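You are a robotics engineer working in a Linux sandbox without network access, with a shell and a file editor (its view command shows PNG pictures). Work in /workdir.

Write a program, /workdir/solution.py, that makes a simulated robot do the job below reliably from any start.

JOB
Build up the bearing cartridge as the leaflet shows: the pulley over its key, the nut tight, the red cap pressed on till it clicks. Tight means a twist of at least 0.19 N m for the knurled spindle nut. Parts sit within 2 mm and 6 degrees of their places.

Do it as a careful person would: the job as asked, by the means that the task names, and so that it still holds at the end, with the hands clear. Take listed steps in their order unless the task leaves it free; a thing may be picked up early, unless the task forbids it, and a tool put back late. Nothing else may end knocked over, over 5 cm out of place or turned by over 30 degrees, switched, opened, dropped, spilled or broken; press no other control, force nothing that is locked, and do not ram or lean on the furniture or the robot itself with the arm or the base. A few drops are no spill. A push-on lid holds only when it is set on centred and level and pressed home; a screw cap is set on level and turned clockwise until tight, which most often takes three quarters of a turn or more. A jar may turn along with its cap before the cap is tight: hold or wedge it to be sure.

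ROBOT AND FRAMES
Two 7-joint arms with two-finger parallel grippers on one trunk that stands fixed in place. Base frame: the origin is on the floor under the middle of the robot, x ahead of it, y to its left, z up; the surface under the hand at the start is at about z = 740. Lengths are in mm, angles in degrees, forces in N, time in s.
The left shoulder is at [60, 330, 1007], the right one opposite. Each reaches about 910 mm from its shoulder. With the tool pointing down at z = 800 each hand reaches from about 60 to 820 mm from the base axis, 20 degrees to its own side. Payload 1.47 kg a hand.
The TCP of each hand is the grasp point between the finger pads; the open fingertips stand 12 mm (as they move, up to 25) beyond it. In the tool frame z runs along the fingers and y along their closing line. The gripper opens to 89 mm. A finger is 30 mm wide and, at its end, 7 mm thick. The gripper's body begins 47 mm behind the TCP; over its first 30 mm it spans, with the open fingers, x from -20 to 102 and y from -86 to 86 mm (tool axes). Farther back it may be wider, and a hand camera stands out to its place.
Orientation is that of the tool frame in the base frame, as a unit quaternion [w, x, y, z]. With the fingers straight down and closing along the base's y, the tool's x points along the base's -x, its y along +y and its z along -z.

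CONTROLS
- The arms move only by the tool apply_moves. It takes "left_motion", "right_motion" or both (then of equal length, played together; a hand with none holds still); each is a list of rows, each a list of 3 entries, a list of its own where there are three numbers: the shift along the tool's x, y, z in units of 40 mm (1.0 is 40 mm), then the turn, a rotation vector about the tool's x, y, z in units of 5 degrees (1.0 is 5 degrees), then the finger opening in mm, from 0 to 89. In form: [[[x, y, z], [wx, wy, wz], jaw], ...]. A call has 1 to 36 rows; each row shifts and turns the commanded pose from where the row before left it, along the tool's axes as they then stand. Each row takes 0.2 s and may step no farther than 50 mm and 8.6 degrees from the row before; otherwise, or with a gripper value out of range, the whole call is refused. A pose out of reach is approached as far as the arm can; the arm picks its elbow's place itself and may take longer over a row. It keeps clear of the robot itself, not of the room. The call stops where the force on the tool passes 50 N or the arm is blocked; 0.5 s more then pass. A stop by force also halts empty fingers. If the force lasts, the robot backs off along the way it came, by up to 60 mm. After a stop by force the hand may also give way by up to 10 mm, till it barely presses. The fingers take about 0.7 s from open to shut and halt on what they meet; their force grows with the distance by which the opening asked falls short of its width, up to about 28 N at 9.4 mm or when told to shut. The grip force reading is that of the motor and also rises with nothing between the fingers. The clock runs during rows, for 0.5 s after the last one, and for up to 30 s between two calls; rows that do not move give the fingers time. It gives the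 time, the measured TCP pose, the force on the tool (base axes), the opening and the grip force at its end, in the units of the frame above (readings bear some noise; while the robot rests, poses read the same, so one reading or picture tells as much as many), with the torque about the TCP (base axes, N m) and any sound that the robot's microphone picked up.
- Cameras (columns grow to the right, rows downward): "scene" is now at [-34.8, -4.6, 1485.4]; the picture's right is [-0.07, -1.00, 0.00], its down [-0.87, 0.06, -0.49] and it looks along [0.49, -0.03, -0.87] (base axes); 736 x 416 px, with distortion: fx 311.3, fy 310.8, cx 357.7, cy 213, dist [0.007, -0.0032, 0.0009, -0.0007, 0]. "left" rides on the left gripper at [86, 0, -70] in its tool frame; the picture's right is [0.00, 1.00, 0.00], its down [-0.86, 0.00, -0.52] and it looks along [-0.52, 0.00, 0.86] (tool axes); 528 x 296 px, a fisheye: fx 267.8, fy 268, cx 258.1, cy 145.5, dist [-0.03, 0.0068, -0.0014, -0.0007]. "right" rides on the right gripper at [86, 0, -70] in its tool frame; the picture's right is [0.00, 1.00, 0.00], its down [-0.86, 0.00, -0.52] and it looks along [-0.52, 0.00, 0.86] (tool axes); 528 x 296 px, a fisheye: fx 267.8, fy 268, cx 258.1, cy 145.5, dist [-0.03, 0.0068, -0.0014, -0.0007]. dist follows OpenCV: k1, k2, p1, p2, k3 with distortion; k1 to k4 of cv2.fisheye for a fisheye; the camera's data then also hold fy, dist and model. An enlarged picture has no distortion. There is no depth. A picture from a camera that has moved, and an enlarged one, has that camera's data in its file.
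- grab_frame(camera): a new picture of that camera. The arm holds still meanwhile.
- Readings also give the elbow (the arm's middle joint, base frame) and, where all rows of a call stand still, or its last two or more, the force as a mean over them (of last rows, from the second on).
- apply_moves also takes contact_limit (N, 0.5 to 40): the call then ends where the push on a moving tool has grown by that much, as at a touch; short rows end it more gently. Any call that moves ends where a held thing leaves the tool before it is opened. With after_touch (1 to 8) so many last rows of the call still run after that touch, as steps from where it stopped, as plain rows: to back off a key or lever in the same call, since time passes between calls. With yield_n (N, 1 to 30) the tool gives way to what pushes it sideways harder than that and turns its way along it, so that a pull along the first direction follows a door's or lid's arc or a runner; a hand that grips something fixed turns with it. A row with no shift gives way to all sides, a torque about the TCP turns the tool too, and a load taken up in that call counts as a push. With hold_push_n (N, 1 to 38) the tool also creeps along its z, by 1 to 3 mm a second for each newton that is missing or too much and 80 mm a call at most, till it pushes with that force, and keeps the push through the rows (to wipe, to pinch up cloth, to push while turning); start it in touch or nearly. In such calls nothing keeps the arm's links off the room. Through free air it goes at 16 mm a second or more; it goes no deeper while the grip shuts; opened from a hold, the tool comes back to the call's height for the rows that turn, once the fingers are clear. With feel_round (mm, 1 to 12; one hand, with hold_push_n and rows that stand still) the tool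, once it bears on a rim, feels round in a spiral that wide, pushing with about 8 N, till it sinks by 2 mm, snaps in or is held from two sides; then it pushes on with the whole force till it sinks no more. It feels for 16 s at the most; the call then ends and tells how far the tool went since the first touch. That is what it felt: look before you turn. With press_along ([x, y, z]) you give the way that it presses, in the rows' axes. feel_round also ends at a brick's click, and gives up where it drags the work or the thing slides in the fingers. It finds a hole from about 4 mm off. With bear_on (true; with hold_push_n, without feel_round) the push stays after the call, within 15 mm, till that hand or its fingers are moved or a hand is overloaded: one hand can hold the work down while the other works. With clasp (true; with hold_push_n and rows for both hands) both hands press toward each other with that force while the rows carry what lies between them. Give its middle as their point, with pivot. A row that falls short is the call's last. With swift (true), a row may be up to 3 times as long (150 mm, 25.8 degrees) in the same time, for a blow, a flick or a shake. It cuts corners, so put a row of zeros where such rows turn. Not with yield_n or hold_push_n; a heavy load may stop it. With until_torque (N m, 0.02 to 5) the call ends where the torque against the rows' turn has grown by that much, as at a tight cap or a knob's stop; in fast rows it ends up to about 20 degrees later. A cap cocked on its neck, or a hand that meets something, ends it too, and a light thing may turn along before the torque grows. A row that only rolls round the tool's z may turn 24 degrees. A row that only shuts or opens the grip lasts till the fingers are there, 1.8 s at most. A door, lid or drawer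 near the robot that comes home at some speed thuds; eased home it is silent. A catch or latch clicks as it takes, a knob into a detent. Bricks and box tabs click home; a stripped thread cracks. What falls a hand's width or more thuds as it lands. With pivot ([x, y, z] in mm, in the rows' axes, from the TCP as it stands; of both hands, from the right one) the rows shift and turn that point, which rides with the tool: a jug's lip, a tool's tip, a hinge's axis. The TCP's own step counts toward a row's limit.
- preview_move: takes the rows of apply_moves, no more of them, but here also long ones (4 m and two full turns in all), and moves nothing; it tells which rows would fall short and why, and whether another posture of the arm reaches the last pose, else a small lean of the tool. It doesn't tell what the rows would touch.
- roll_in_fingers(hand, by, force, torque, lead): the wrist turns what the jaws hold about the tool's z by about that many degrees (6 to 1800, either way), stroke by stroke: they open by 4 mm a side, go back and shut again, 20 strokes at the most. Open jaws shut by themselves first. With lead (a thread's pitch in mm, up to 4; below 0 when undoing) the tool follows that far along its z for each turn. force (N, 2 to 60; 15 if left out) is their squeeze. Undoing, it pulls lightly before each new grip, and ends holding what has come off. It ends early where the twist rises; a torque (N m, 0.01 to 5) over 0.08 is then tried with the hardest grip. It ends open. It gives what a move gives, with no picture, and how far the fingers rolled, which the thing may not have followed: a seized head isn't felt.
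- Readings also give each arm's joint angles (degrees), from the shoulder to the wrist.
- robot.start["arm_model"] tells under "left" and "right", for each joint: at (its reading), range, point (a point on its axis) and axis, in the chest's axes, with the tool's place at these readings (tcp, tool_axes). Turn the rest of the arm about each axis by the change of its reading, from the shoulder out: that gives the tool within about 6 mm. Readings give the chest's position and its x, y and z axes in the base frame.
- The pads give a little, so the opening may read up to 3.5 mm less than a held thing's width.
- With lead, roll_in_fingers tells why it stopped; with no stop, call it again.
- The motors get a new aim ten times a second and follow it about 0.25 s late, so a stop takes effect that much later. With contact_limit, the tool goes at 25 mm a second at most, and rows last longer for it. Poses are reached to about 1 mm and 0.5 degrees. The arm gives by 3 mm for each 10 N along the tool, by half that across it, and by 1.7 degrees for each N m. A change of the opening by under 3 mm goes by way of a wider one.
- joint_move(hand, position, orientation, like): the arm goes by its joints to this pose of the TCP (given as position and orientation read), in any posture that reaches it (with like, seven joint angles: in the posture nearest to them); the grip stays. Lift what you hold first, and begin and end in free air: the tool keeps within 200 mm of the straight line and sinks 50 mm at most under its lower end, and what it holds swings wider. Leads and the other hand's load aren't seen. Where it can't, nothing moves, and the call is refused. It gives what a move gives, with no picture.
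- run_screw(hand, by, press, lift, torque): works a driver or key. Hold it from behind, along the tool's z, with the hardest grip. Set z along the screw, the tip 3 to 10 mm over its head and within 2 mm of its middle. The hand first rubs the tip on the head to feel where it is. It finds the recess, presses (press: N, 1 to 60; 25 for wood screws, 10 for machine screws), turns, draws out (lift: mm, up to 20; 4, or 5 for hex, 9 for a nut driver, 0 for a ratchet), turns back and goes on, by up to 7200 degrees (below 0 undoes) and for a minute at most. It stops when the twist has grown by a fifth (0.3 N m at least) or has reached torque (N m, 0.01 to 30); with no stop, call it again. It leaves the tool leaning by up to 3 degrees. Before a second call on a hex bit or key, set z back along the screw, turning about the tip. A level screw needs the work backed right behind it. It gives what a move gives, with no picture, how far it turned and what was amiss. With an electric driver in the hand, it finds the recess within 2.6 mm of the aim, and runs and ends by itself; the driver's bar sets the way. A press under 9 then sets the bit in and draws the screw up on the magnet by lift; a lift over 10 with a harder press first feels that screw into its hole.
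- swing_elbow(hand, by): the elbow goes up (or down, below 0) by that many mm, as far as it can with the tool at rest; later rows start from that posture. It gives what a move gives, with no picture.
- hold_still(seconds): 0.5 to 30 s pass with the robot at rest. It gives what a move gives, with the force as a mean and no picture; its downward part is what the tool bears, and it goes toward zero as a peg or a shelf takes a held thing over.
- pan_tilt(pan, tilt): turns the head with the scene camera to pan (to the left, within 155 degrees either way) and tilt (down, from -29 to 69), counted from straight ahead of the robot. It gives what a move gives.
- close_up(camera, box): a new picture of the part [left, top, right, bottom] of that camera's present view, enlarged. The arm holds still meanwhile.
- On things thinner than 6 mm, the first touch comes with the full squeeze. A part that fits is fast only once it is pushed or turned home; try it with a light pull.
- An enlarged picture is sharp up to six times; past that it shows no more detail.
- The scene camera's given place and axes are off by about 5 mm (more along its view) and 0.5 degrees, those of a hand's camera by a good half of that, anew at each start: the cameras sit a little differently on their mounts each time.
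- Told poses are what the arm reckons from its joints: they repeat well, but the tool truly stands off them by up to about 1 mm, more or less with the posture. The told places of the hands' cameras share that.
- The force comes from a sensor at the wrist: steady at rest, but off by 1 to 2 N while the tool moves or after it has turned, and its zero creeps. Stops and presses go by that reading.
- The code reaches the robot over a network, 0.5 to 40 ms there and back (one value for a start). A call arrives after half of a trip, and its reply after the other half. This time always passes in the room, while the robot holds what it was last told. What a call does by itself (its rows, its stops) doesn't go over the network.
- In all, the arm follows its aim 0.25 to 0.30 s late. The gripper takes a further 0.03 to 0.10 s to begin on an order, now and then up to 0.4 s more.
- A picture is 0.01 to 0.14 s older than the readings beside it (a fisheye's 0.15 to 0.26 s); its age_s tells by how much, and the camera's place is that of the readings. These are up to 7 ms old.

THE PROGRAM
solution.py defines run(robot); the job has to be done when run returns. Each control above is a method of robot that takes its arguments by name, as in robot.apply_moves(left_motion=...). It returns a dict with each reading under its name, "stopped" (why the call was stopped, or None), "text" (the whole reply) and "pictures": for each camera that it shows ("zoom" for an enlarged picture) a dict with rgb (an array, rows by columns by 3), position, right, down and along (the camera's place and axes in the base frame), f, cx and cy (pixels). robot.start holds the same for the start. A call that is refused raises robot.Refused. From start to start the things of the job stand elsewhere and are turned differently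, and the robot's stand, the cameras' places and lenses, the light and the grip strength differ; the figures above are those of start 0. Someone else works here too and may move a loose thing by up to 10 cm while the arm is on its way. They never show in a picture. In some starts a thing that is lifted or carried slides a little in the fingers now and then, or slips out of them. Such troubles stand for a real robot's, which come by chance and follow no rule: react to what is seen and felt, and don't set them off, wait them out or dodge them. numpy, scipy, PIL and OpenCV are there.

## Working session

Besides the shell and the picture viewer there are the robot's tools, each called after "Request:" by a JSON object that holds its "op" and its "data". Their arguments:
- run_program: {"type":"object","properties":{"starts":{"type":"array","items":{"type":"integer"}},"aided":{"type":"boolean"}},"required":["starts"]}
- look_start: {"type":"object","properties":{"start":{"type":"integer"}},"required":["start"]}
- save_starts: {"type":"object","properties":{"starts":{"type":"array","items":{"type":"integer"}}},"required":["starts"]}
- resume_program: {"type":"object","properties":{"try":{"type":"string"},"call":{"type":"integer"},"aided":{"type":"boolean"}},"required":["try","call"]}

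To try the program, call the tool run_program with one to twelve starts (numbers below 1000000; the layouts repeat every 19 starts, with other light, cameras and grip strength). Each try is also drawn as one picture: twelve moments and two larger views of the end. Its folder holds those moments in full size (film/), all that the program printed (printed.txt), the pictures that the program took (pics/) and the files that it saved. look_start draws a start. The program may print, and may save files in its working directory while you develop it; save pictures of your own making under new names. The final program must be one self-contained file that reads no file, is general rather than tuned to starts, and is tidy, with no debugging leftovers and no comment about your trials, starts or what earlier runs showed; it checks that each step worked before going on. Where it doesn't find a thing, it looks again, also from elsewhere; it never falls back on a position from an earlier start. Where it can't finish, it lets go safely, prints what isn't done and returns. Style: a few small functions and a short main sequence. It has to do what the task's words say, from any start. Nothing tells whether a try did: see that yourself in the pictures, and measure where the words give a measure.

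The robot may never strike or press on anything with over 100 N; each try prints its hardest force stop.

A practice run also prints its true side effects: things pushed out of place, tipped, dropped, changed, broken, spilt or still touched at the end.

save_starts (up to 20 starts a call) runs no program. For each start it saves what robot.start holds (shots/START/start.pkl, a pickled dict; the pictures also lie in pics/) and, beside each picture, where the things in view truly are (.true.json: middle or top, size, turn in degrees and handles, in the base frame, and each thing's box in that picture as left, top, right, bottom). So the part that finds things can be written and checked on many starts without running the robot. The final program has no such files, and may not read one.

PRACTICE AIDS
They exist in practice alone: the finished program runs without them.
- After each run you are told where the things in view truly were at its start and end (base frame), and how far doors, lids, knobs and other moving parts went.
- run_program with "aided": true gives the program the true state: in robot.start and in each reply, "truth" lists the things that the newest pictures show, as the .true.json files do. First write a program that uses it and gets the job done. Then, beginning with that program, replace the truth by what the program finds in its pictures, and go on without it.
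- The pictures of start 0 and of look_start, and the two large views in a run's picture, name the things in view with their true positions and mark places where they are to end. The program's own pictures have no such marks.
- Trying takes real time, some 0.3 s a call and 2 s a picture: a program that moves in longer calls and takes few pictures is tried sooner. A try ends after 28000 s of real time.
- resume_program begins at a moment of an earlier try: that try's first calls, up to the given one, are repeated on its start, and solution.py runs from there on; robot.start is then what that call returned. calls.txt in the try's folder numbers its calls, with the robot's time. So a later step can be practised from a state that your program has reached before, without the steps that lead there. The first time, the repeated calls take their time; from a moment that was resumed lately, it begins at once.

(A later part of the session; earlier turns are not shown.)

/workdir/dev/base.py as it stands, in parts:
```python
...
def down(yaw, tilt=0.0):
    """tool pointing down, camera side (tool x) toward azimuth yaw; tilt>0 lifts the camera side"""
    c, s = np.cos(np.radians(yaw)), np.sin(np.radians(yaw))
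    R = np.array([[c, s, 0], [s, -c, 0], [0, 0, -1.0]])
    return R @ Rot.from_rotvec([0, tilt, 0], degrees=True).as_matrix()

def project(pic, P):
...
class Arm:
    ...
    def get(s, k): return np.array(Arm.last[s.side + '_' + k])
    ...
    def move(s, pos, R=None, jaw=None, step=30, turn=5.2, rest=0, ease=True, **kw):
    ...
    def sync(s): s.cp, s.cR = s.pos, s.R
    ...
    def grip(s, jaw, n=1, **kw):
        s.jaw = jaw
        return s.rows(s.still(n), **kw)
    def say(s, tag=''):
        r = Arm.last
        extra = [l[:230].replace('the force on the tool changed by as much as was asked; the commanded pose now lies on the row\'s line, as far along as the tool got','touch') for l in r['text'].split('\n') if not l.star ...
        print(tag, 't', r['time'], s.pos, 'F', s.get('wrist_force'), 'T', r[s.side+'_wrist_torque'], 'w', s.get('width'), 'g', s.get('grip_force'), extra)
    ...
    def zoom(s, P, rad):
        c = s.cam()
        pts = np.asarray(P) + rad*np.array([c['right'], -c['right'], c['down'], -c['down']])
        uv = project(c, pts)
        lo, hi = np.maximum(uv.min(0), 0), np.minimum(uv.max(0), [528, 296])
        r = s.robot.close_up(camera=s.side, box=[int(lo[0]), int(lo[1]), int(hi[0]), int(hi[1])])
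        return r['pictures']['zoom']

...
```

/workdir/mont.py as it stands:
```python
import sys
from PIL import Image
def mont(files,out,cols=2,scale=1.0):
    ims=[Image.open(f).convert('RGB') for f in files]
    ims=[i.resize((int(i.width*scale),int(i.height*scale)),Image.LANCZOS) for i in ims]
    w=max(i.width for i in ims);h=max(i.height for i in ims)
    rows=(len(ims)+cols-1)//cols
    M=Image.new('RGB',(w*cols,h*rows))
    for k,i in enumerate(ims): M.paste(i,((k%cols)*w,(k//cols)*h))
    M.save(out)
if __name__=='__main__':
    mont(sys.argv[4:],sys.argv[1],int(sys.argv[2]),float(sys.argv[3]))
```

Request:
{"op": "run_program", "data": {"starts": [1], "aided": true}}

```text
start 1: the program ran to its end; ended at 218 s after 117 calls; force stops 0; side effects: cart pulley is still touched; picture: runs/005_start1/film.png
truly, at the start (base frame, mm): bearing cover middle [557.0, 259.0, 745.0], turned -1.0 degrees; ball bearing middle [417.0, 305.0, 746.0], turned 14.0 degrees; ball bearing middle [515.0, 122.0, 746.0], turned -112.0 degrees; narrow spacer middle [618.0, -73.0, 755.0], turned -105.0 degrees; wide spacer middle [611.0, 436.0, 755.0], turned -67.0 degrees; ball bearing middle [532.0, -294.0, 746.0], turned -15.0 degrees; spindle housing middle [620.0, -238.0, 773.0], turned -111.0 degrees; brass distance ring middle [631.0, 22.0, 747.0], turned 166.0 degrees; bearing cover middle [686.0, -354.0, 745.0], turned 37.0 degrees; toothed pulley middle [336.0, 207.0, 749.0], turned 3.0 degrees; encoder disc middle [582.0, -157.0, 746.0], turned 88.0 degrees; thrust washer middle [371.0, -214.0, 744.0], turned 26.0 degrees; knurled spindle nut middle [514.0, -93.0, 749.0], turned 109.0 degrees; end cap middle [399.0, 18.0, 750.0],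 turned 69.0 degrees; upright spindle middle [541.0, 20.0, 828.0], turned -90.0 degrees; blue plug gauge middle [463.0, -467.0, 778.0], turned -84.0 degrees
truly, at the end (base frame, mm): bearing cover middle [541.0, 20.0, 761.0], turned -21.0 degrees; ball bearing middle [541.0, 20.0, 772.0], turned -9.0 degrees; ball bearing middle [521.0, 214.0, 746.0], turned -109.0 degrees; narrow spacer middle [541.0, 20.0, 793.0], turned -145.0 degrees; wide spacer middle [541.0, 20.0, 793.0], turned -80.0 degrees; ball bearing middle [541.0, 20.0, 814.0], turned -23.0 degrees; spindle housing middle [541.0, 20.0, 799.0], turned -120.0 degrees; brass distance ring middle [539.0, 20.0, 847.0], turned 135.0 degrees; bearing cover middle [540.0, 20.0, 854.0], turned 39.0 degrees; toothed pulley middle [542.0, 19.0, 939.0], turned 3.0 degrees; encoder disc middle [582.0, -157.0, 746.0], turned 88.0 degrees; thrust washer middle [371.0, -214.0, 744.0], turned 26.0 degrees; knurled spindle nut middle [514.0, -93.0, 749.0], turned 109.0 degrees; end cap middle [399.0, 18.0, 750.0], turned 69.0 degrees; upright spindle middle [541.0, 20.0, 828.0], turned -90.0 degrees; blue plug gauge middle [463.0, -467.0, 778.0], turned -84.0 degrees
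0.  -0.1 -1. ] T [0.0, 0.04, 0.0] w 46.7 g 24.3 []
   bottom 846.9457824485178
  open t 40.9 [541.6  19.3 871.7] F [0.2 0.3 0.2] T [-0.05, 0.03, 0.0] w 57.0 g 0.1 []
b2 grip t 52.6 [515.7 120.8 764.7] F [ 0.3 -0.6  1.2] T [-0.03, -0.08, 0.01] w 35.2 g 0.6 []
  in t 61.5 [541.9  18.9 870.8] F [-0.2 -0.1 -0.4] T [0.02, -0.03, 0.0] w 34.9 g 0.0 []
   bottom 846.2457824485177
  open t 62.9 [542.1  19.1 871.5] F [-0.1 -0.2  0.2] T [0.03, -0.01, 0.0] w 57.0 g 0.0 []
narrow grip t 75.2 [617.4 -72.7 779.8] F [ 0.  -0.3  0.6] T [0.04, 0.05, 0.0] w 31.7 g 24.9 []
  in t 84.7 [540.3  20.5 872.9] F [1.1 3.  0.6] T [0.05, 0.07, 0.0] w 31.7 g 25.3 []
   bottom 832.3472732120565
  open t 85.9 [540.4  19.7 871.9] F [0.2 0.1 0.7] T [-0.02, 0.04, 0.0] w 41.9 g 0.0 []
wide grip t 98.1 [611.4 435.2 778. ] F [-0.1  0.5  0.3] T [0.03, 0.01, -0.01] w 46.1 g 24.7 []
  in t 109.0 [541.8  19.1 869.9] F [-0.4  0.1 -1.9] T [-0.02, -0.06, 0.0] w 46.1 g 24.8 []
   bottom 830.7116554121112
  open t 110.1 [541.7  19.  870. ] F [-0.2  0.4  0.2] T [-0.07, -0.03, 0.0] w 55.7 g 0.0 []
b3 grip t 121.3 [ 530.9 -294.3  765.2] F [0.2 0.5 0.8] T [-0.05, 0.06, 0.0] w 46.7 g 24.8 []
  in t 130.8 [539.9  20.2 871.5] F [-1.1  1.  -0.1] T [0.08, 0.16, -0.01] w 46.7 g 24.9 []
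   bottom 846.9457824485178
  open t 131.9 [540.6  19.7 871.4] F [ 0.  -0.3  0.1] T [0.04, -0.01, 0.0] w 57.0 g 0.2 []
housing grip t 143.9 [ 618.8 -238.6  813.8] F [0.2 0.2 0.8] T [0.02, 0.02, 0.01] w 57.6 g 24.8 []
  in t 154.4 [540.1  19.6 893.6] F [-0.3  0.2 -1.2] T [-0.03, -0.03, 0.01] w 57.6 g 24.1 ['stopped in row 24 (right hand): touch']
   bottom 819.365246170202
  open t 155.6 [540.2  19.7 893.6] F [-0.2  0.2  0. ] T [-0.03, -0.02, 0.01] w 68.5 g 0.1 []
ring grip t 168.4 [632.9  20.7 765. ] F [ 0.3 -0.4  2.3] T [-0.07, -0.07, 0.0] w 32.0 g 24.8 []
  in t 176.3 [542.2  18.6 887. ] F [-0.8 -0.1  0.5] T [0.04, 0.08, 0.01] w 32.0 g 24.6 ['stopped in row 16 (left hand): touch']
   bottom 860.9472732120565
  open t 177.5 [542.3  18.6 887.2] F [-0.1 -0.2  0.2] T [0.04, -0.01, 0.0] w 41.6 g 0.0 []
cover2 grip t 189.7 [ 684.8 -354.7  763.5] F [0.  0.4 0.5] T [0.11, 0.01, 0.02] w 57.9 g 24.9 []
  in t 200.1 [539.8  20.3 875. ] F [-0.1  0.7  1. ] T [-0.01, 0.06, 0.0] w 57.9 g 25.2 ['stopped in row 17 (right hand): touch']
   bottom 852.265246170202
  open t 201.3 [539.6  19.4 875.1] F [0.1 0.2 0.6] T [-0.04, 0.0, 0.0] w 67.8 g 0.1 []
pulley grip t 212.6 [337.2 204.6 766. ] F [-0.2  0.   0.8] T [-0.03, -0.03, 0.01] w 52.5 g 26.0 []
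```

```bash
cd /workdir; d=$(ls -d runs/* | tail -1); head -n 24 $d/printed.txt; tail -n 3 $d/calls.txt; python3 mont.py /tmp/m.png 5 0.7 $d/pics/*zoom.png
```

```text
cover grip t 9.4 [557.1 258.7 762.5] F [-0.6  0.  -0.1] T [0.01, -0.08, 0.01] w 57.9 g 25.3 []
  in t 18.3 [541.2  19.4 872.7] F [-0.3 -0.2 -1. ] T [0.03, -0.04, 0.0] w 57.9 g 24.9 []
   bottom 849.965246170202
  open t 19.4 [541.1  19.4 872.8] F [-0.4  0.   0.2] T [0.0, -0.06, 0.0] w 68.5 g 0.0 ['heard: thud']
b1 grip t 30.2 [417.9 304.4 765.5] F [-0.6 -0.3  0.4] T [0.02, -0.09, 0.0] w 46.7 g 24.6 []
  in t 39.7 [541.1  19.5 871.5] F [ 0.  -0.1 -1. ] T [0.0, 0.04, 0.0] w 46.7 g 24.3 []
   bottom 846.9457824485178
  open t 40.9 [541.6  19.3 871.7] F [0.2 0.3 0.2] T [-0.05, 0.03, 0.0] w 57.0 g 0.1 []
b2 grip t 52.6 [515.7 120.8 764.7] F [ 0.3 -0.6  1.2] T [-0.03, -0.08, 0.01] w 35.2 g 0.6 []
  in t 61.5 [541.9  18.9 870.8] F [-0.2 -0.1 -0.4] T [0.02, -0.03, 0.0] w 34.9 g 0.0 []
   bottom 846.2457824485177
  open t 62.9 [542.1  19.1 871.5] F [-0.1 -0.2  0.2] T [0.03, -0.01, 0.0] w 57.0 g 0.0 []
narrow grip t 75.2 [617.4 -72.7 779.8] F [ 0.  -0.3  0.6] T [0.04, 0.05, 0.0] w 31.7 g 24.9 []
  in t 84.7 [540.3  20.5 872.9] F [1.1 3.  0.6] T [0.05, 0.07, 0.0] w 31.7 g 25.3 []
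   bottom 832.3472732120565
  open t 85.9 [540.4  19.7 871.9] F [0.2 0.1 0.7] T [-0.02, 0.04, 0.0] w 41.9 g 0.0 []
wide grip t 98.1 [611.4 435.2 778. ] F [-0.1  0.5  0.3] T [0.03, 0.01, -0.01] w 46.1 g 24.7 []
  in t 109.0 [541.8  19.1 869.9] F [-0.4  0.1 -1.9] T [-0.02, -0.06, 0.0] w 46.1 g 24.8 []
   bottom 830.7116554121112
  open t 110.1 [541.7  19.  870. ] F [-0.2  0.4  0.2] T [-0.07, -0.03, 0.0] w 55.7 g 0.0 []
b3 grip t 121.3 [ 530.9 -294.3  765.2] F [0.2 0.5 0.8] T [-0.05, 0.06, 0.0] w 46.7 g 24.8 []
  in t 130.8 [539.9  20.2 871.5] F [-1.1  1.  -0.1] T [0.08, 0.16, -0.01] w 46.7 g 24.9 []
   bottom 846.9457824485178
  open t 131.9 [540.6  19.7 871.4] F [ 0.  -0.3  0.1] T [0.04, -0.01, 0.0] w 57.0 g 0.2 []
115 214.8 s apply_moves
116 218.0 s apply_moves
117 218.0 s close_up
```

View /tmp/m.png

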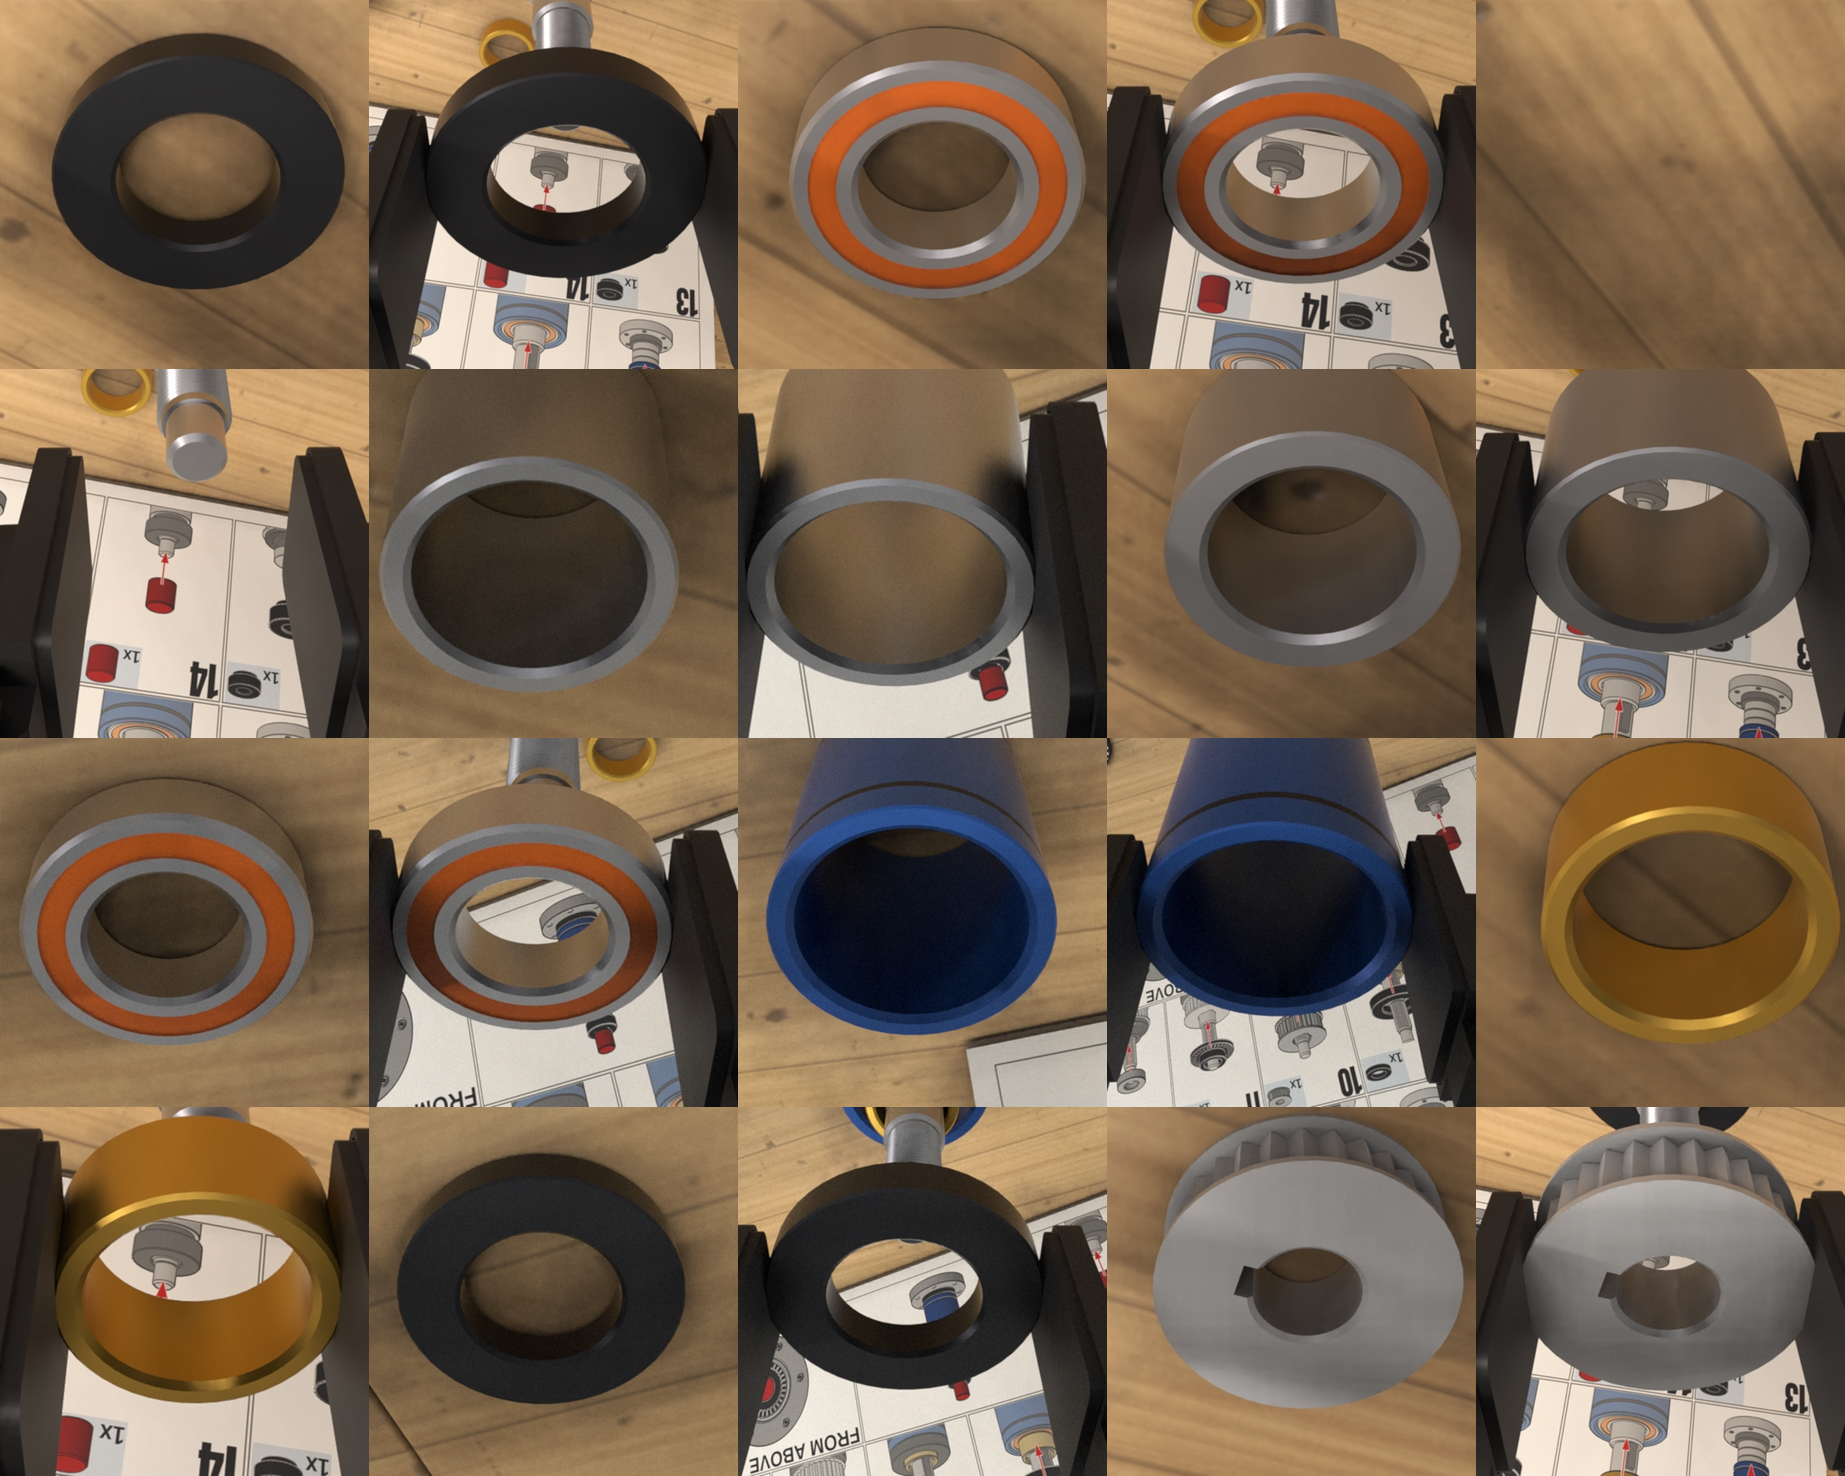

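```bash
cd /workdir; cat > dev/e3.py <<'EOF'

def tip(w): return np.sqrt(55**2 - (w/2 - 9)**2) - 30
def G(od, th):
    t = np.radians(th); up = np.array([np.sin(t),0,-np.cos(t)]); b = np.array([-np.cos(t),0,-np.sin(t)])
    return np.array([-15,0,tip(od)]) - 1.0*up + 3*b
def run(robot):
    L, Rr = Arm(robot, 'left'), Arm(robot, 'right')
    sp = np.array([541, 20.0])
    Rr.move([400,-330,1000], down(160))
    L.move([557,259,900], down(270))
    L.move([557,259,900], down(340)); print(L.pos - L.cp, L.get('joint angles'))
    for i in range(3):
        L.grip(89); print('still', L.pos - L.cp)
    for d in [0.2]*4 + [-0.2]*4:
        L.move(L.cp + [d,d,d]); print(d, L.pos - [557,259,900])
    th = 62
    R = down(340, th); g = G(58, th)
    print(robot.preview_move(left_motion=[[[0,0,0],[0,th/5,0],80]])['text'])
    print(robot.preview_move(left_motion=[[[0,0,0],[0,th/5,0],80],[[0,0,20],[0,0,0],80]]))
    L.move(np.array([557,259,800]) - R @ g, R, jaw=74, rest=2); print(L.pos - L.cp, L.get('joint angles'), Rot.from_matrix(L.R @ R.T).as_rotvec(degrees=True))
    robot.grab_frame(camera='left')
    L.sync()
    L.move(np.array([557,259,740]) - R @ g, R, step=10, rest=2); L.say('down'); print(L.pos-L.cp)
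    L.grip(46); L.say('grip')
    L.move(np.array([557,259,930]) - R @ g, R)
    R = down(310, th)
    L.move(np.array([*sp,925]) - R @ g, R, rest=2); print(L.pos - L.cp, L.get('joint angles'), Rot.from_matrix(L.R @ R.T).as_rotvec(degrees=True))
    L.sync(); L.move(np.array([*sp,920]) - R @ g, R, rest=2); print(L.pos - L.cp)
    robot.grab_frame(camera='left')
    L.zoom([*sp,925], 36)
    for z in (880, 840, 800, 770, 754):
        r = L.move(np.array([*sp,z]) - R @ g, R, step=5, contact_limit=5); L.say('in'); print(L.pos + L.R @ g)
        if r['stopped']: break
    robot.grab_frame(camera='left')
    robot.close_up(camera='scene', box=[280,120,420,230])
    Rr.move([480,-230,850], down(75, 50))
    robot.grab_frame(camera='right')
    robot.grab_frame(camera='scene')
EOF
cat dev/base.py dev/e3.py > solution.py
```

```text
(no output)
```

Request:
{"op": "run_program", "data": {"starts": [1], "aided": true}}

```text
start 1: the program ran to its end; ended at 48 s after 35 calls; force stops 0; side effects: cart front cover is still touched; picture: runs/006_start1/film.png
truly, at the start (base frame, mm): bearing cover middle [557.0, 259.0, 745.0], turned -1.0 degrees; ball bearing middle [417.0, 305.0, 746.0], turned 14.0 degrees; ball bearing middle [515.0, 122.0, 746.0], turned -112.0 degrees; narrow spacer middle [618.0, -73.0, 755.0], turned -105.0 degrees; wide spacer middle [611.0, 436.0, 755.0], turned -67.0 degrees; ball bearing middle [532.0, -294.0, 746.0], turned -15.0 degrees; spindle housing middle [620.0, -238.0, 773.0], turned -111.0 degrees; brass distance ring middle [631.0, 22.0, 747.0], turned 166.0 degrees; bearing cover middle [686.0, -354.0, 745.0], turned 37.0 degrees; toothed pulley middle [336.0, 207.0, 749.0], turned 3.0 degrees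; encoder disc middle [582.0, -157.0, 746.0], turned 88.0 degrees; thrust washer middle [371.0, -214.0, 744.0], turned 26.0 degrees; knurled spindle nut middle [514.0, -93.0, 749.0], turned 109.0 degrees; end cap middle [399.0, 18.0, 750.0], turned 69.0 degrees; upright spindle middle [541.0, 20.0, 828.0], turned -90.0 degrees; blue plug gauge middle [463.0, -467.0, 778.0], turned -84.0 degrees
truly, at the end (base frame, mm): bearing cover middle [541.0, 21.0, 761.0], turned -31.0 degrees; ball bearing middle [417.0, 305.0, 746.0], turned 14.0 degrees; ball bearing middle [515.0, 122.0, 746.0], turned -112.0 degrees; narrow spacer middle [618.0, -73.0, 755.0], turned -105.0 degrees; wide spacer middle [611.0, 436.0, 755.0], turned -67.0 degrees; ball bearing middle [532.0, -294.0, 746.0], turned -15.0 degrees; spindle housing middle [620.0, -238.0, 773.0], turned -111.0 degrees; brass distance ring middle [631.0, 22.0, 747.0], turned 166.0 degrees; bearing cover middle [686.0, -354.0, 745.0], turned 37.0 degrees; toothed pulley middle [336.0, 207.0, 749.0], turned 3.0 degrees; encoder disc middle [582.0, -157.0, 746.0], turned 88.0 degrees; thrust washer middle [371.0, -214.0, 744.0], turned 26.0 degrees; knurled spindle nut middle [514.0, -93.0, 749.0], turned 109.0 degrees; end cap middle [399.0, 18.0, 750.0], turned 69.0 degrees; upright spindle middle [541.0, 20.0, 828.0], turned -90.0 degrees; blue plug gauge middle [463.0, -467.0, 778.0], turned -84.0 degrees
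6.0], 'size': [47.0, 47.0, 12.0], 'yaw': -15.0, 'tilt': 0, 'foot_top_z': [740.0, 752.0]}, {'name': 'spindle housing', 'centre': [620.0, -238.0, 773.0], 'size': [58.0, 58.0, 67.0], 'yaw': -111.0, 'tilt': 0, 'foot_top_z': [740.0, 807.0]}, {'name': 'brass distance ring', 'centre': [631.0, 22.0, 747.0], 'size': [32.0, 32.0, 14.0], 'yaw': 166.0, 'tilt': 0, 'foot_top_z': [740.0, 754.0]}, {'name': 'bearing cover', 'centre': [686.0, -354.0, 745.0], 'size': [58.0, 58.0, 10.0], 'yaw': 37.0, 'tilt': 0, 'foot_top_z': [740.0, 750.0]}, {'name': 'toothed pulley', 'centre': [336.0, 207.0, 749.0], 'size': [52.0, 52.0, 18.0], 'yaw': 3.0, 'tilt': 0, 'foot_top_z': [740.0, 758.0]}, {'name': 'encoder disc', 'centre': [582.0, -157.0, 746.0], 'size': [50.0, 50.0, 12.0], 'yaw': 88.0, 'tilt': 0, 'foot_top_z': [740.0, 752.0]}, {'name': 'thrust washer', 'centre': [371.0, -214.0, 744.0], 'size': [34.0, 34.0, 8.0], 'yaw': 26.0, 'tilt': 0, 'foot_top_z': [740.0, 748.0]}, {'name': 'knurled spindle nut', 'centre': [514.0, -93.0, 749.0], 'size': [38.0, 38.0, 17.0], 'yaw': 109.0, 'tilt': 0, 'foot_top_z': [740.0, 757.0]}, {'name': 'end cap', 'centre': [399.0, 18.0, 750.0], 'size': [22.0, 22.0, 20.0], 'yaw': 69.0, 'tilt': 0, 'foot_top_z': [740.0, 760.0]}, {'name': 'upright spindle', 'centre': [541.0, 20.0, 828.0], 'size': [96.0, 96.0, 176.0], 'yaw': -90.0, 'tilt': 0, 'foot_top_z': [740.0, 916.0]}, {'name': 'blue plug gauge', 'centre': [463.0, -467.0, 778.0], 'size': [28.0, 28.0, 76.0], 'yaw': -84.0, 'tilt': 0, 'foot_top_z': [740.0, 816.0]}], 'pictures': {}}
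[ 0.18  0.12 -0.21] [  27.9   10.7  -23.8  146.4  155.5   41.1 -164.4] [-0.14  0.04 -0.11]
down t 26.3 [549.1 261.7 765. ] F [-1.4 -1.  -0.2] T [0.03, -0.15, 0.21] w 73.9 g 0.1 []
[ 0.28 -0.28  0.79]
grip t 27.2 [549.1 261.6 765.1] F [-1.3 -1.6  0.7] T [0.04, -0.16, 0.21] w 57.6 g 24.8 []
[-0.   -0.87 -0.41] [  40.2    2.9   -9.2  130.7  129.7   21.8 -140.5] [0.1  0.   0.25]
[-0.2   0.33  0.09]
in t 35.7 [535.9  27.7 905.2] F [-0.3 -0.5 -1.5] T [0.03, -0.03, 0.07] w 57.6 g 24.8 []
[541.48  21.08 880.97]
in t 37.9 [535.5  27.5 865.3] F [ 0.2  0.1 -1.4] T [-0.01, 0.02, -0.03] w 57.6 g 24.9 []
[541.05  20.85 841.07]
in t 40.0 [535.5  28.2 825.1] F [ 0.1  0.  -1.3] T [0.01, 0.02, -0.01] w 57.6 g 25.1 []
[541.05  21.55 800.87]
in t 41.8 [535.6  27.7 795.8] F [-0.3  0.3 -1.5] T [-0.03, -0.03, 0.01] w 57.6 g 24.8 []
[541.18  21.08 771.57]
in t 43.1 [535.4  27.2 781.4] F [-0.3 -2.3  1.5] T [0.06, -0.01, 0.0] w 57.6 g 24.5 []
[541.01  20.52 757.19]
```

```bash
cd /workdir; d=$(ls -d runs/* | tail -1); head -n 24 $d/printed.txt | cut -c1-700; python3 mont.py /tmp/m.png 3 0.8 $(ls $d/pics/*.png | grep -v 000_)
```

```text
[-0.1  0.1  0.4] [ 30.9  11.1 -24.  115.8   5.7  54.1 -16.2]
still [-0.1  0.   0.5]
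still [-0.1  0.   0.5]
still [-0.1  0.   0.5]
0.2 [-0.1  0.   0.5]
0.2 [-0.1  0.   0.5]
0.2 [0.9 0.  0.5]
0.2 [1.  0.1 1.5]
-0.2 [1.  0.1 1.5]
-0.2 [0.9 0.1 0.2]
-0.2 [0.  0.2 0.4]
-0.2 [0.1 0.2 0.4]
every row is in reach
{'stopped': None, 'text': 'left hand would fall short: row 2 (row 2: the arm is stretched; short by 400.0 mm and 0.0 degrees; no clear posture reaches the last pose from here)', 'left hand would fall short': 'row 2 (row 2: the arm is stretched; short by 400.0 mm and 0.0 degrees; no clear posture reaches the last pose from here)', 'truth': [{'name': 'bearing cover', 'centre': [557.0, 259.0, 745.0], 'size': [58.0, 58.0, 10.0], 'yaw': -1.0, 'tilt': 0, 'foot_top_z': [740.0, 750.0]}, {'name': 'ball bearing', 'centre': [417.0, 305.0, 746.0], 'size': [47.0, 47.0, 12.0], 'yaw': 14.0, 'tilt': 0, 'foot_top_z': [740.0, 752.0]}, {'name': 'ball bearing', 'centre': [515.0, 122.0, 746.0], 'size': [47.0, 47
[ 0.18  0.12 -0.21] [  27.9   10.7  -23.8  146.4  155.5   41.1 -164.4] [-0.14  0.04 -0.11]
down t 26.3 [549.1 261.7 765. ] F [-1.4 -1.  -0.2] T [0.03, -0.15, 0.21] w 73.9 g 0.1 []
[ 0.28 -0.28  0.79]
grip t 27.2 [549.1 261.6 765.1] F [-1.3 -1.6  0.7] T [0.04, -0.16, 0.21] w 57.6 g 24.8 []
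[-0.   -0.87 -0.41] [  40.2    2.9   -9.2  130.7  129.7   21.8 -140.5] [0.1  0.   0.25]
[-0.2   0.33  0.09]
in t 35.7 [535.9  27.7 905.2] F [-0.3 -0.5 -1.5] T [0.03, -0.03, 0.07] w 57.6 g 24.8 []
[541.48  21.08 880.97]
in t 37.9 [535.5  27.5 865.3] F [ 0.2  0.1 -1.4] T [-0.01, 0.02, -0.03] w 57.6 g 24.9 []
[541.05  20.85 841.07]
```

View /tmp/m.png

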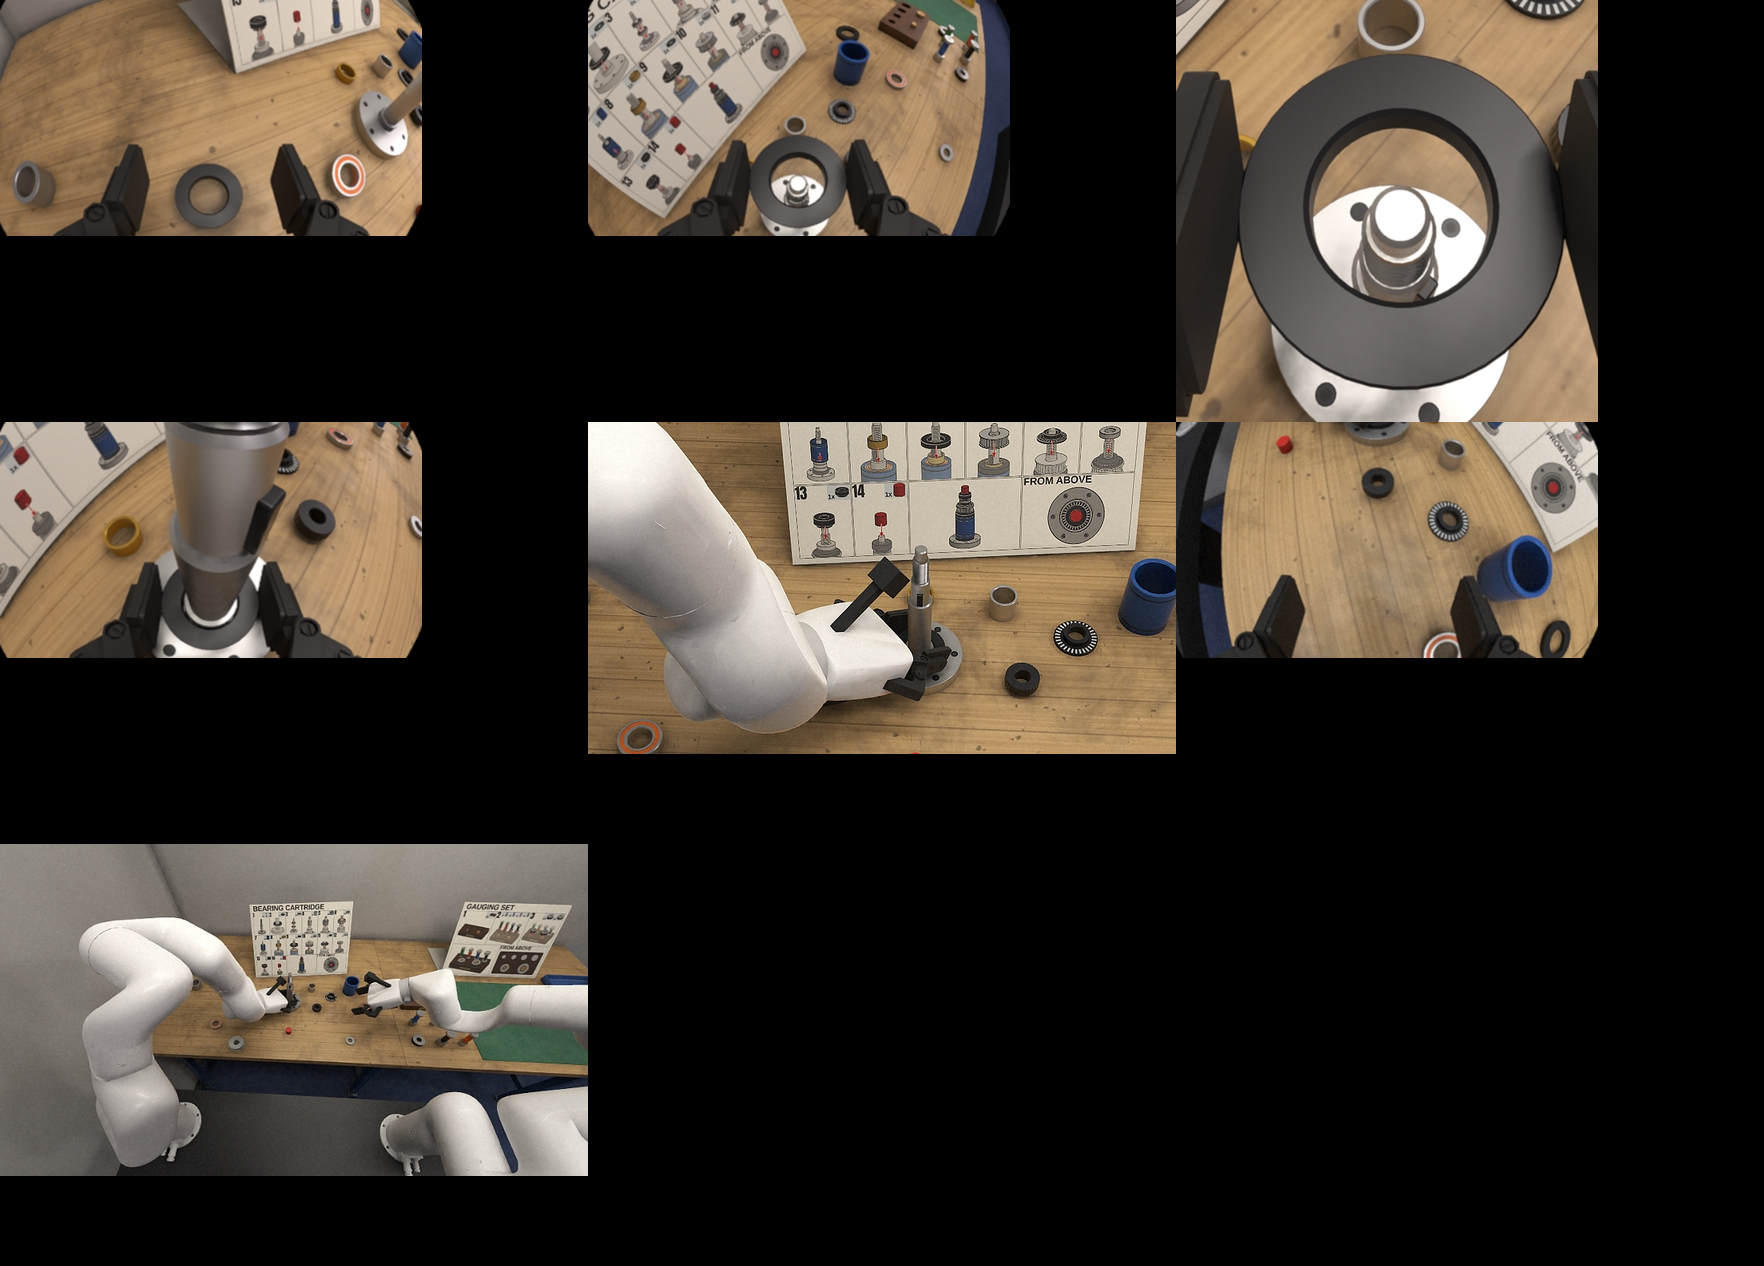

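```bash
cd /workdir; cat > dev/kin.py <<'EOF'
import pickle, numpy as np
from scipy.spatial.transform import Rotation as Rot
from base import down
M = pickle.load(open('/workdir/shots/1/start.pkl','rb'))['arm_model']
def fk(side, q):
    m = M[side]; R = np.eye(3); t = np.zeros(3); axes=[]; pts=[]
    for a,p,q0,qi in zip(m['axis'], m['point'], m['at'], q):
        a=np.array(a); p=np.array(p)
        axes.append(R@a); pts.append(R@p+t)
        Ri = Rot.from_rotvec(a*np.radians(qi-q0)).as_matrix()
        t = R@(p - Ri@p) + t; R = R@Ri
    tcp = R@np.array(m['tcp'])+t
    J = np.array([np.r_[np.cross(a, tcp-p)/300, a] for a,p in zip(axes,pts)]).T
    return tcp+[0,0,1007], R@np.array(m['tool_axes']).T, J, np.array(pts)+[0,0,1007]
def track(side, q, pos, R, n=25):
    q=np.array(q,float); p0,R0,_,_ = fk(side,q); w=Rot.from_matrix(R@R0.T).as_rotvec()
    for s in np.linspace(0,1,n+1)[1:]:
        pt = p0+(np.array(pos)-p0)*s; Rt = Rot.from_rotvec(w*s).as_matrix()@R0
        for it in range(3):
            p,Rc,J,_=fk(side,q)
            e=np.r_[(pt-p)/300, Rot.from_matrix(Rt@Rc.T).as_rotvec()]
            q+=np.degrees(J.T@np.linalg.solve(J@J.T+1e-4*np.eye(6),e))
    return q, np.linalg.norm(fk(side,q)[0]-pos)
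if __name__=='__main__':
    np.set_printoptions(precision=0,suppress=True,linewidth=200)
    q=M['left']['at']
    q,e=track('left',q,[557,259,900],down(270)); q,e=track('left',q,[557,259,900],down(340)); print(q,e)
    q2,e=track('left',q,[549,262,825],down(340,62)); print(q2,e)
    q0,e=track('left',[0,-10,0,110,0,70,-60],[500,330,950],down(-60))
    for r in (300,400,500,600,700,800):
        for d in (-15,-30,-45,-60,-80,-100,-120):
            q,e0=track('left',q0,[60+min(r,600),330,950],down(d),8)
            q,e1=track('left',q,[60+r,330,955],down(d,62),15)
            q2,e2=track('left',q,[60+r,330,765],down(d,62),10)
            P=fk('left',q2)[3]
            print(r,d,q,round(e1),q2,round(e2),'elbow',P[3],'wrist',P[5])
EOF
cd dev; python3 kin.py; cd ..
cat > dev/e4.py <<'EOF'

def run(robot):
    L, Rr = Arm(robot, 'left'), Arm(robot, 'right')
    L.move([200,500,1100], down(330)); Rr.move([200,-500,1100], down(30))
    print(L.pos, L.get('joint angles'), L.get('elbow'), Rr.pos, Rr.get('joint angles'), Rr.get('elbow'))
    robot.pan_tilt(pan=0, tilt=55)
    robot.grab_frame(camera='scene')
    L.move([250,400,1000], down(320)); Rr.move([150,-560,1000], down(0))
    print(L.pos, L.get('joint angles'), L.get('elbow'), Rr.pos, Rr.get('joint angles'), Rr.get('elbow'))
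    robot.grab_frame(camera='scene')
EOF
cat dev/base.py dev/e4.py > solution.py
```

```text
[ 34.  11. -27. 116.   6.  54. -16.] 2.8875510680936335e-10
[  26.   10.  -21.  146.  156.   41. -165.] 1.6234629914409522e-07
300 -15 [ -12. -103.  -21.  201.   17.   29.  -44.] 0 [ -33. -112.  -20.  227.   53.   29.  -87.] 0 elbow [-193.  187.  943.] wrist [128. 314. 877.]
300 -30 [ -2. -78. -40. 189.  21.  26. -73.] 0 [  47.  -79. -123.  180.   17.  -24. -134.] 0 elbow [-106.  576. 1032.] wrist [165. 379. 927.]
300 -45 [  6. -65. -48. 177.  27.  37. -93.] 0 [  52.  -63. -112.  172.   29.    2. -139.] 0 elbow [ -69.  573. 1121.] wrist [189. 430. 931.]
300 -60 [  12.  -49.  -52.  165.   33.   52. -110.] 0 [  66.  -44. -113.  162.   43.   27. -150.] 0 elbow [  15.  550. 1203.] wrist [233. 473. 939.]
300 -80 [  16.  -23.  -52.  149.   40.   76. -130.] 0 [  16.   33.  -50.  144.   72.   89. -175.] 0 elbow [ 252.  318. 1235.] wrist [322. 508. 948.]
300 -100 [  10.   -2.  -43.  134.   40.   97. -146.] 0 [   5.   33.  -36.  133.   56.   88. -175.] 0 elbow [ 258.  343. 1229.] wrist [385. 511. 948.]
300 -120 [   6.    9.  -34.  121.   33.  108. -157.] 0 [   3.   36.  -28.  122.   42.   91. -176.] 0 elbow [ 272.  345. 1215.] wrist [446. 491. 948.]
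400 -15 [ 54. -45. -59. 177.  18. -32. -52.] 0 [ 101.  -75. -132.  165.  -17.  -66.  -74.] 0 elbow [ 156.  609. 1049.] wrist [221. 318. 862.]
400 -30 [  51.  -57.  -57.  168.   56.   -9. -103.] 0 [  72.  -91. -113.  164.   22.  -35. -126.] 0 elbow [ 17. 623. 980.] wrist [259. 375. 920.]
400 -45 [  23.  -30.  -43.  158.   71.   36. -122.] 0 [  30.   30.  -52.  152.  112.   80. -162.] 0 elbow [ 232.  280. 1245.] wrist [313. 443. 945.]
400 -60 [   9.  -14.  -36.  147.   65.   62. -129.] 0 [   7.   27.  -34.  142.   92.   76. -164.] 0 elbow [ 236.  339. 1247.] wrist [350. 478. 945.]
400 -80 [  -3.    2.  -27.  132.   57.   85. -137.] 0 [  -6.   32.  -23.  129.   71.   80. -162.] 0 elbow [ 253.  369. 1230.] wrist [405. 507. 945.]
400 -100 [  -8.   14.  -20.  115.   48.  100. -144.] 0 [ -10.   38.  -17.  115.   54.   86. -162.] 0 elbow [ 275.  383. 1206.] wrist [469. 515. 945.]
400 -120 [ -10.   25.  -14.  100.   38.  111. -151.] 0 [ -10.   45.  -12.  101.   40.   94. -163.] 0 elbow [ 298.  383. 1178.] wrist [533. 500. 945.]
500 -15 [  21.  -10.  -22.  142.  137.   18. -149.] 0 [  17.   24.  -22.  144.  154.   52. -164.] 0 elbow [ 222.  301. 1255.] wrist [377. 357. 945.]
500 -30 [   6.   -8.  -14.  143.  106.   33. -131.] 0 [   3.   25.  -16.  140.  130.   55. -162.] 0 elbow [ 230.  335. 1251.] wrist [388. 401. 945.]
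500 -45 [  -5.   -3.  -11.  138.   87.   51. -128.] 0 [  -7.   28.  -11.  134.  108.   59. -158.] 0 elbow [ 241.  363. 1241.] wrist [409. 440. 943.]
500 -60 [ -14.    5.   -8.  129.   74.   66. -129.] 0 [ -15.   32.   -6.  125.   88.   64. -154.] 0 elbow [ 253.  388. 1226.] wrist [438. 474. 941.]
500 -80 [ -20.   17.   -4.  113.   61.   83. -131.] 0 [ -20.   40.   -2.  110.   66.   73. -150.] 0 elbow [ 273.  412. 1198.] wrist [490. 508. 939.]
500 -100 [ -23.   29.   -0.   93.   49.   99. -134.] 0 [ -21.   49.    0.   93.   49.   85. -148.] 0 elbow [ 298.  423. 1159.] wrist [553. 522. 938.]
500 -120 [ -21.   43.    3.   70.   38.  115. -137.] 0 [ -19.   60.    2.   71.   36.  100. -149.] 0 elbow [ 325.  421. 1107.] wrist [619. 512. 938.]
600 -15 [ -20.    9.   21.  122.  133.   16. -144.] 0 [ -16.   34.   12.  121.  153.   36. -174.] 0 elbow [ 262.  377. 1221.] wrist [482. 370. 948.]
600 -30 [ -21.   10.   16.  124.  104.   31. -128.] 0 [ -20.   36.   12.  118.  125.   39. -161.] 0 elbow [ 264.  393. 1215.] wrist [488. 401. 944.]
600 -45 [ -26.   14.   14.  119.   85.   46. -123.] 0 [ -26.   39.   14.  113.  100.   44. -150.] 0 elbow [ 269.  416. 1201.] wrist [501. 436. 939.]
600 -60 [ -29.   21.   14.  109.   71.   60. -121.] 0 [ -29.   44.   14.  105.   78.   52. -142.] 0 elbow [ 278.  434. 1181.] wrist [525. 471. 934.]
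600 -80 [ -31.   34.   15.   90.   54.   78. -120.] 0 [ -29.   54.   14.   87.   55.   68. -135.] 0 elbow [ 299.  449. 1139.] wrist [574. 510. 928.]
600 -100 [ -28.   51.   16.   61.   42.  100. -119.] 0 [ -26.   69.   14.   59.   39.   89. -131.] 0 elbow [ 327.  447. 1066.] wrist [637. 531. 925.]
600 -120 [ -27.   73.   44.   29.   11.  120. -113.] 34 [-248.   96.  253.  110.  -35.  138.   11.] 674 elbow [ -3.  40. 989.] wrist [ 318.  -56. 1095.]
700 -15 [-53.  52.  73. 109.  47. -25. -91.] 0 [-51.  86.  69. 106.  17. -36. -92.] 0 elbow [ 283.  527. 1008.] wrist [531. 313. 884.]
700 -30 [ -33.   30.   36.  102.   87.   18. -118.] 0 [ -31.   54.   32.   93.  111.   20. -156.] 0 elbow [ 300.  441. 1144.] wrist [584. 396. 942.]
700 -45 [ -30.   32.   25.   96.   72.   38. -112.] 0 [ -30.   55.   27.   90.   82.   32. -136.] 0 elbow [ 303.  443. 1136.] wrist [586. 428. 929.]
700 -60 [ -30.   40.   21.   84.   59.   56. -109.] 0 [ -29.   60.   22.   79.   63.   48. -126.] 0 elbow [ 314.  446. 1110.] wrist [608. 470. 920.]
700 -80 [ -27.   58.   20.   52.   45.   82. -106.] 0 [ -25.   76.   19.   47.   44.   75. -118.] 0 elbow [ 336.  439. 1028.] wrist [659. 517. 912.]
700 -100 [-566.  131.  562. -202. -193. -421. -303.] 689 [-1412.  -727.  1643.  1366.  1884.    56. -3252.] 794 elbow [  -3.  386. 1293.] wrist [ 216.  118. 1351.]
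700 -120 [ 887.  -96.   34. 1140.  224. -196. -447.] 226 [ 1030.  1212.   584.  -196.  1220. -1104. -2121.] 927 elbow [187. 541. 841.] wrist [   0.  500. 1135.]
800 -15 [-27.  50.  41.  85.  28.  -8. -60.] 0 [-31.  81.  53.  77.  11. -20. -70.] 0 elbow [ 334.  444. 1022.] wrist [619. 321. 858.]
800 -30 [-27.  50.  37.  77.  51.  14. -89.] 0 [ -30.   76.   49.   68.   53.    5. -114.] 0 elbow [ 333.  442. 1044.] wrist [649. 372. 908.]
800 -45 [-24.  53.  27.  65.  50.  38. -93.] 0 [ -24.   75.   31.   57.   53.   32. -110.] 0 elbow [ 341.  423. 1041.] wrist [664. 425. 903.]
800 -60 [-20.  70.  23.  34.  42.  65. -89.] 0 [ -8. 111.  41. -16.  19.  74. -88.] 59 elbow [323. 333. 867.] wrist [637. 489. 876.]
800 -80 [-70.  65.  73. 109.  -3.  46. -83.] 260 [-1829.  1137.  2804.  1970.  1946.  1975.   742.] 796 elbow [ 256.  497. 1156.] wrist [-29. 491. 952.]
800 -100 [ 275.  506. -591.  104. -382. -226.  602.] 562 [ 974.  271.  -58.  920. -436. -509. 1378.] 903 elbow [  95.   36. 1040.] wrist [  40.  382. 1009.]
800 -120 [-4649.  -837.  -824.   831.  -814.   769. -1947.] 778 [-4307. -1867. -1401.  2213. -3160.   379. -3980.] 1634 elbow [-195.  356. 1158.] wrist [-404.  259. 1424.]
```

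```bash
cd /workdir/dev; python3 - <<'EOF'
from base import *
from PIL import Image
ims=[]
for s in (2,10):
    d=pickle.load(open(f'../shots/{s}/start.pkl','rb')); pic=d['pictures']['scene']
    xs=np.arange(1300,0,-2.); ys=np.arange(1100,-800,-2.)
    X,Y=np.meshgrid(xs,ys,indexing='ij')
    uv=project(pic,np.stack([X,Y,X*0+740],-1)).astype(np.float32)
    im=cv2.remap(pic['rgb'],uv[...,0],uv[...,1],cv2.INTER_LINEAR)
    for y in range(-800,1101,100):
        c=int((1100-y)/2); im[:8,c-1:c]=255; cv2.putText(im,str(y),(c-12,20),0,0.35,(255,255,0))
        im[::10,c-1:c]=255
    for x in range(100,1300,100):
        r=int((1300-x)/2); im[r,::10]=255; cv2.putText(im,str(x),(2,r),0,0.35,(255,255,0))
    ims.append(im)
Image.fromarray(np.hstack(ims)).save('/tmp/m.png')
EOF
```

```text
(no output)
```

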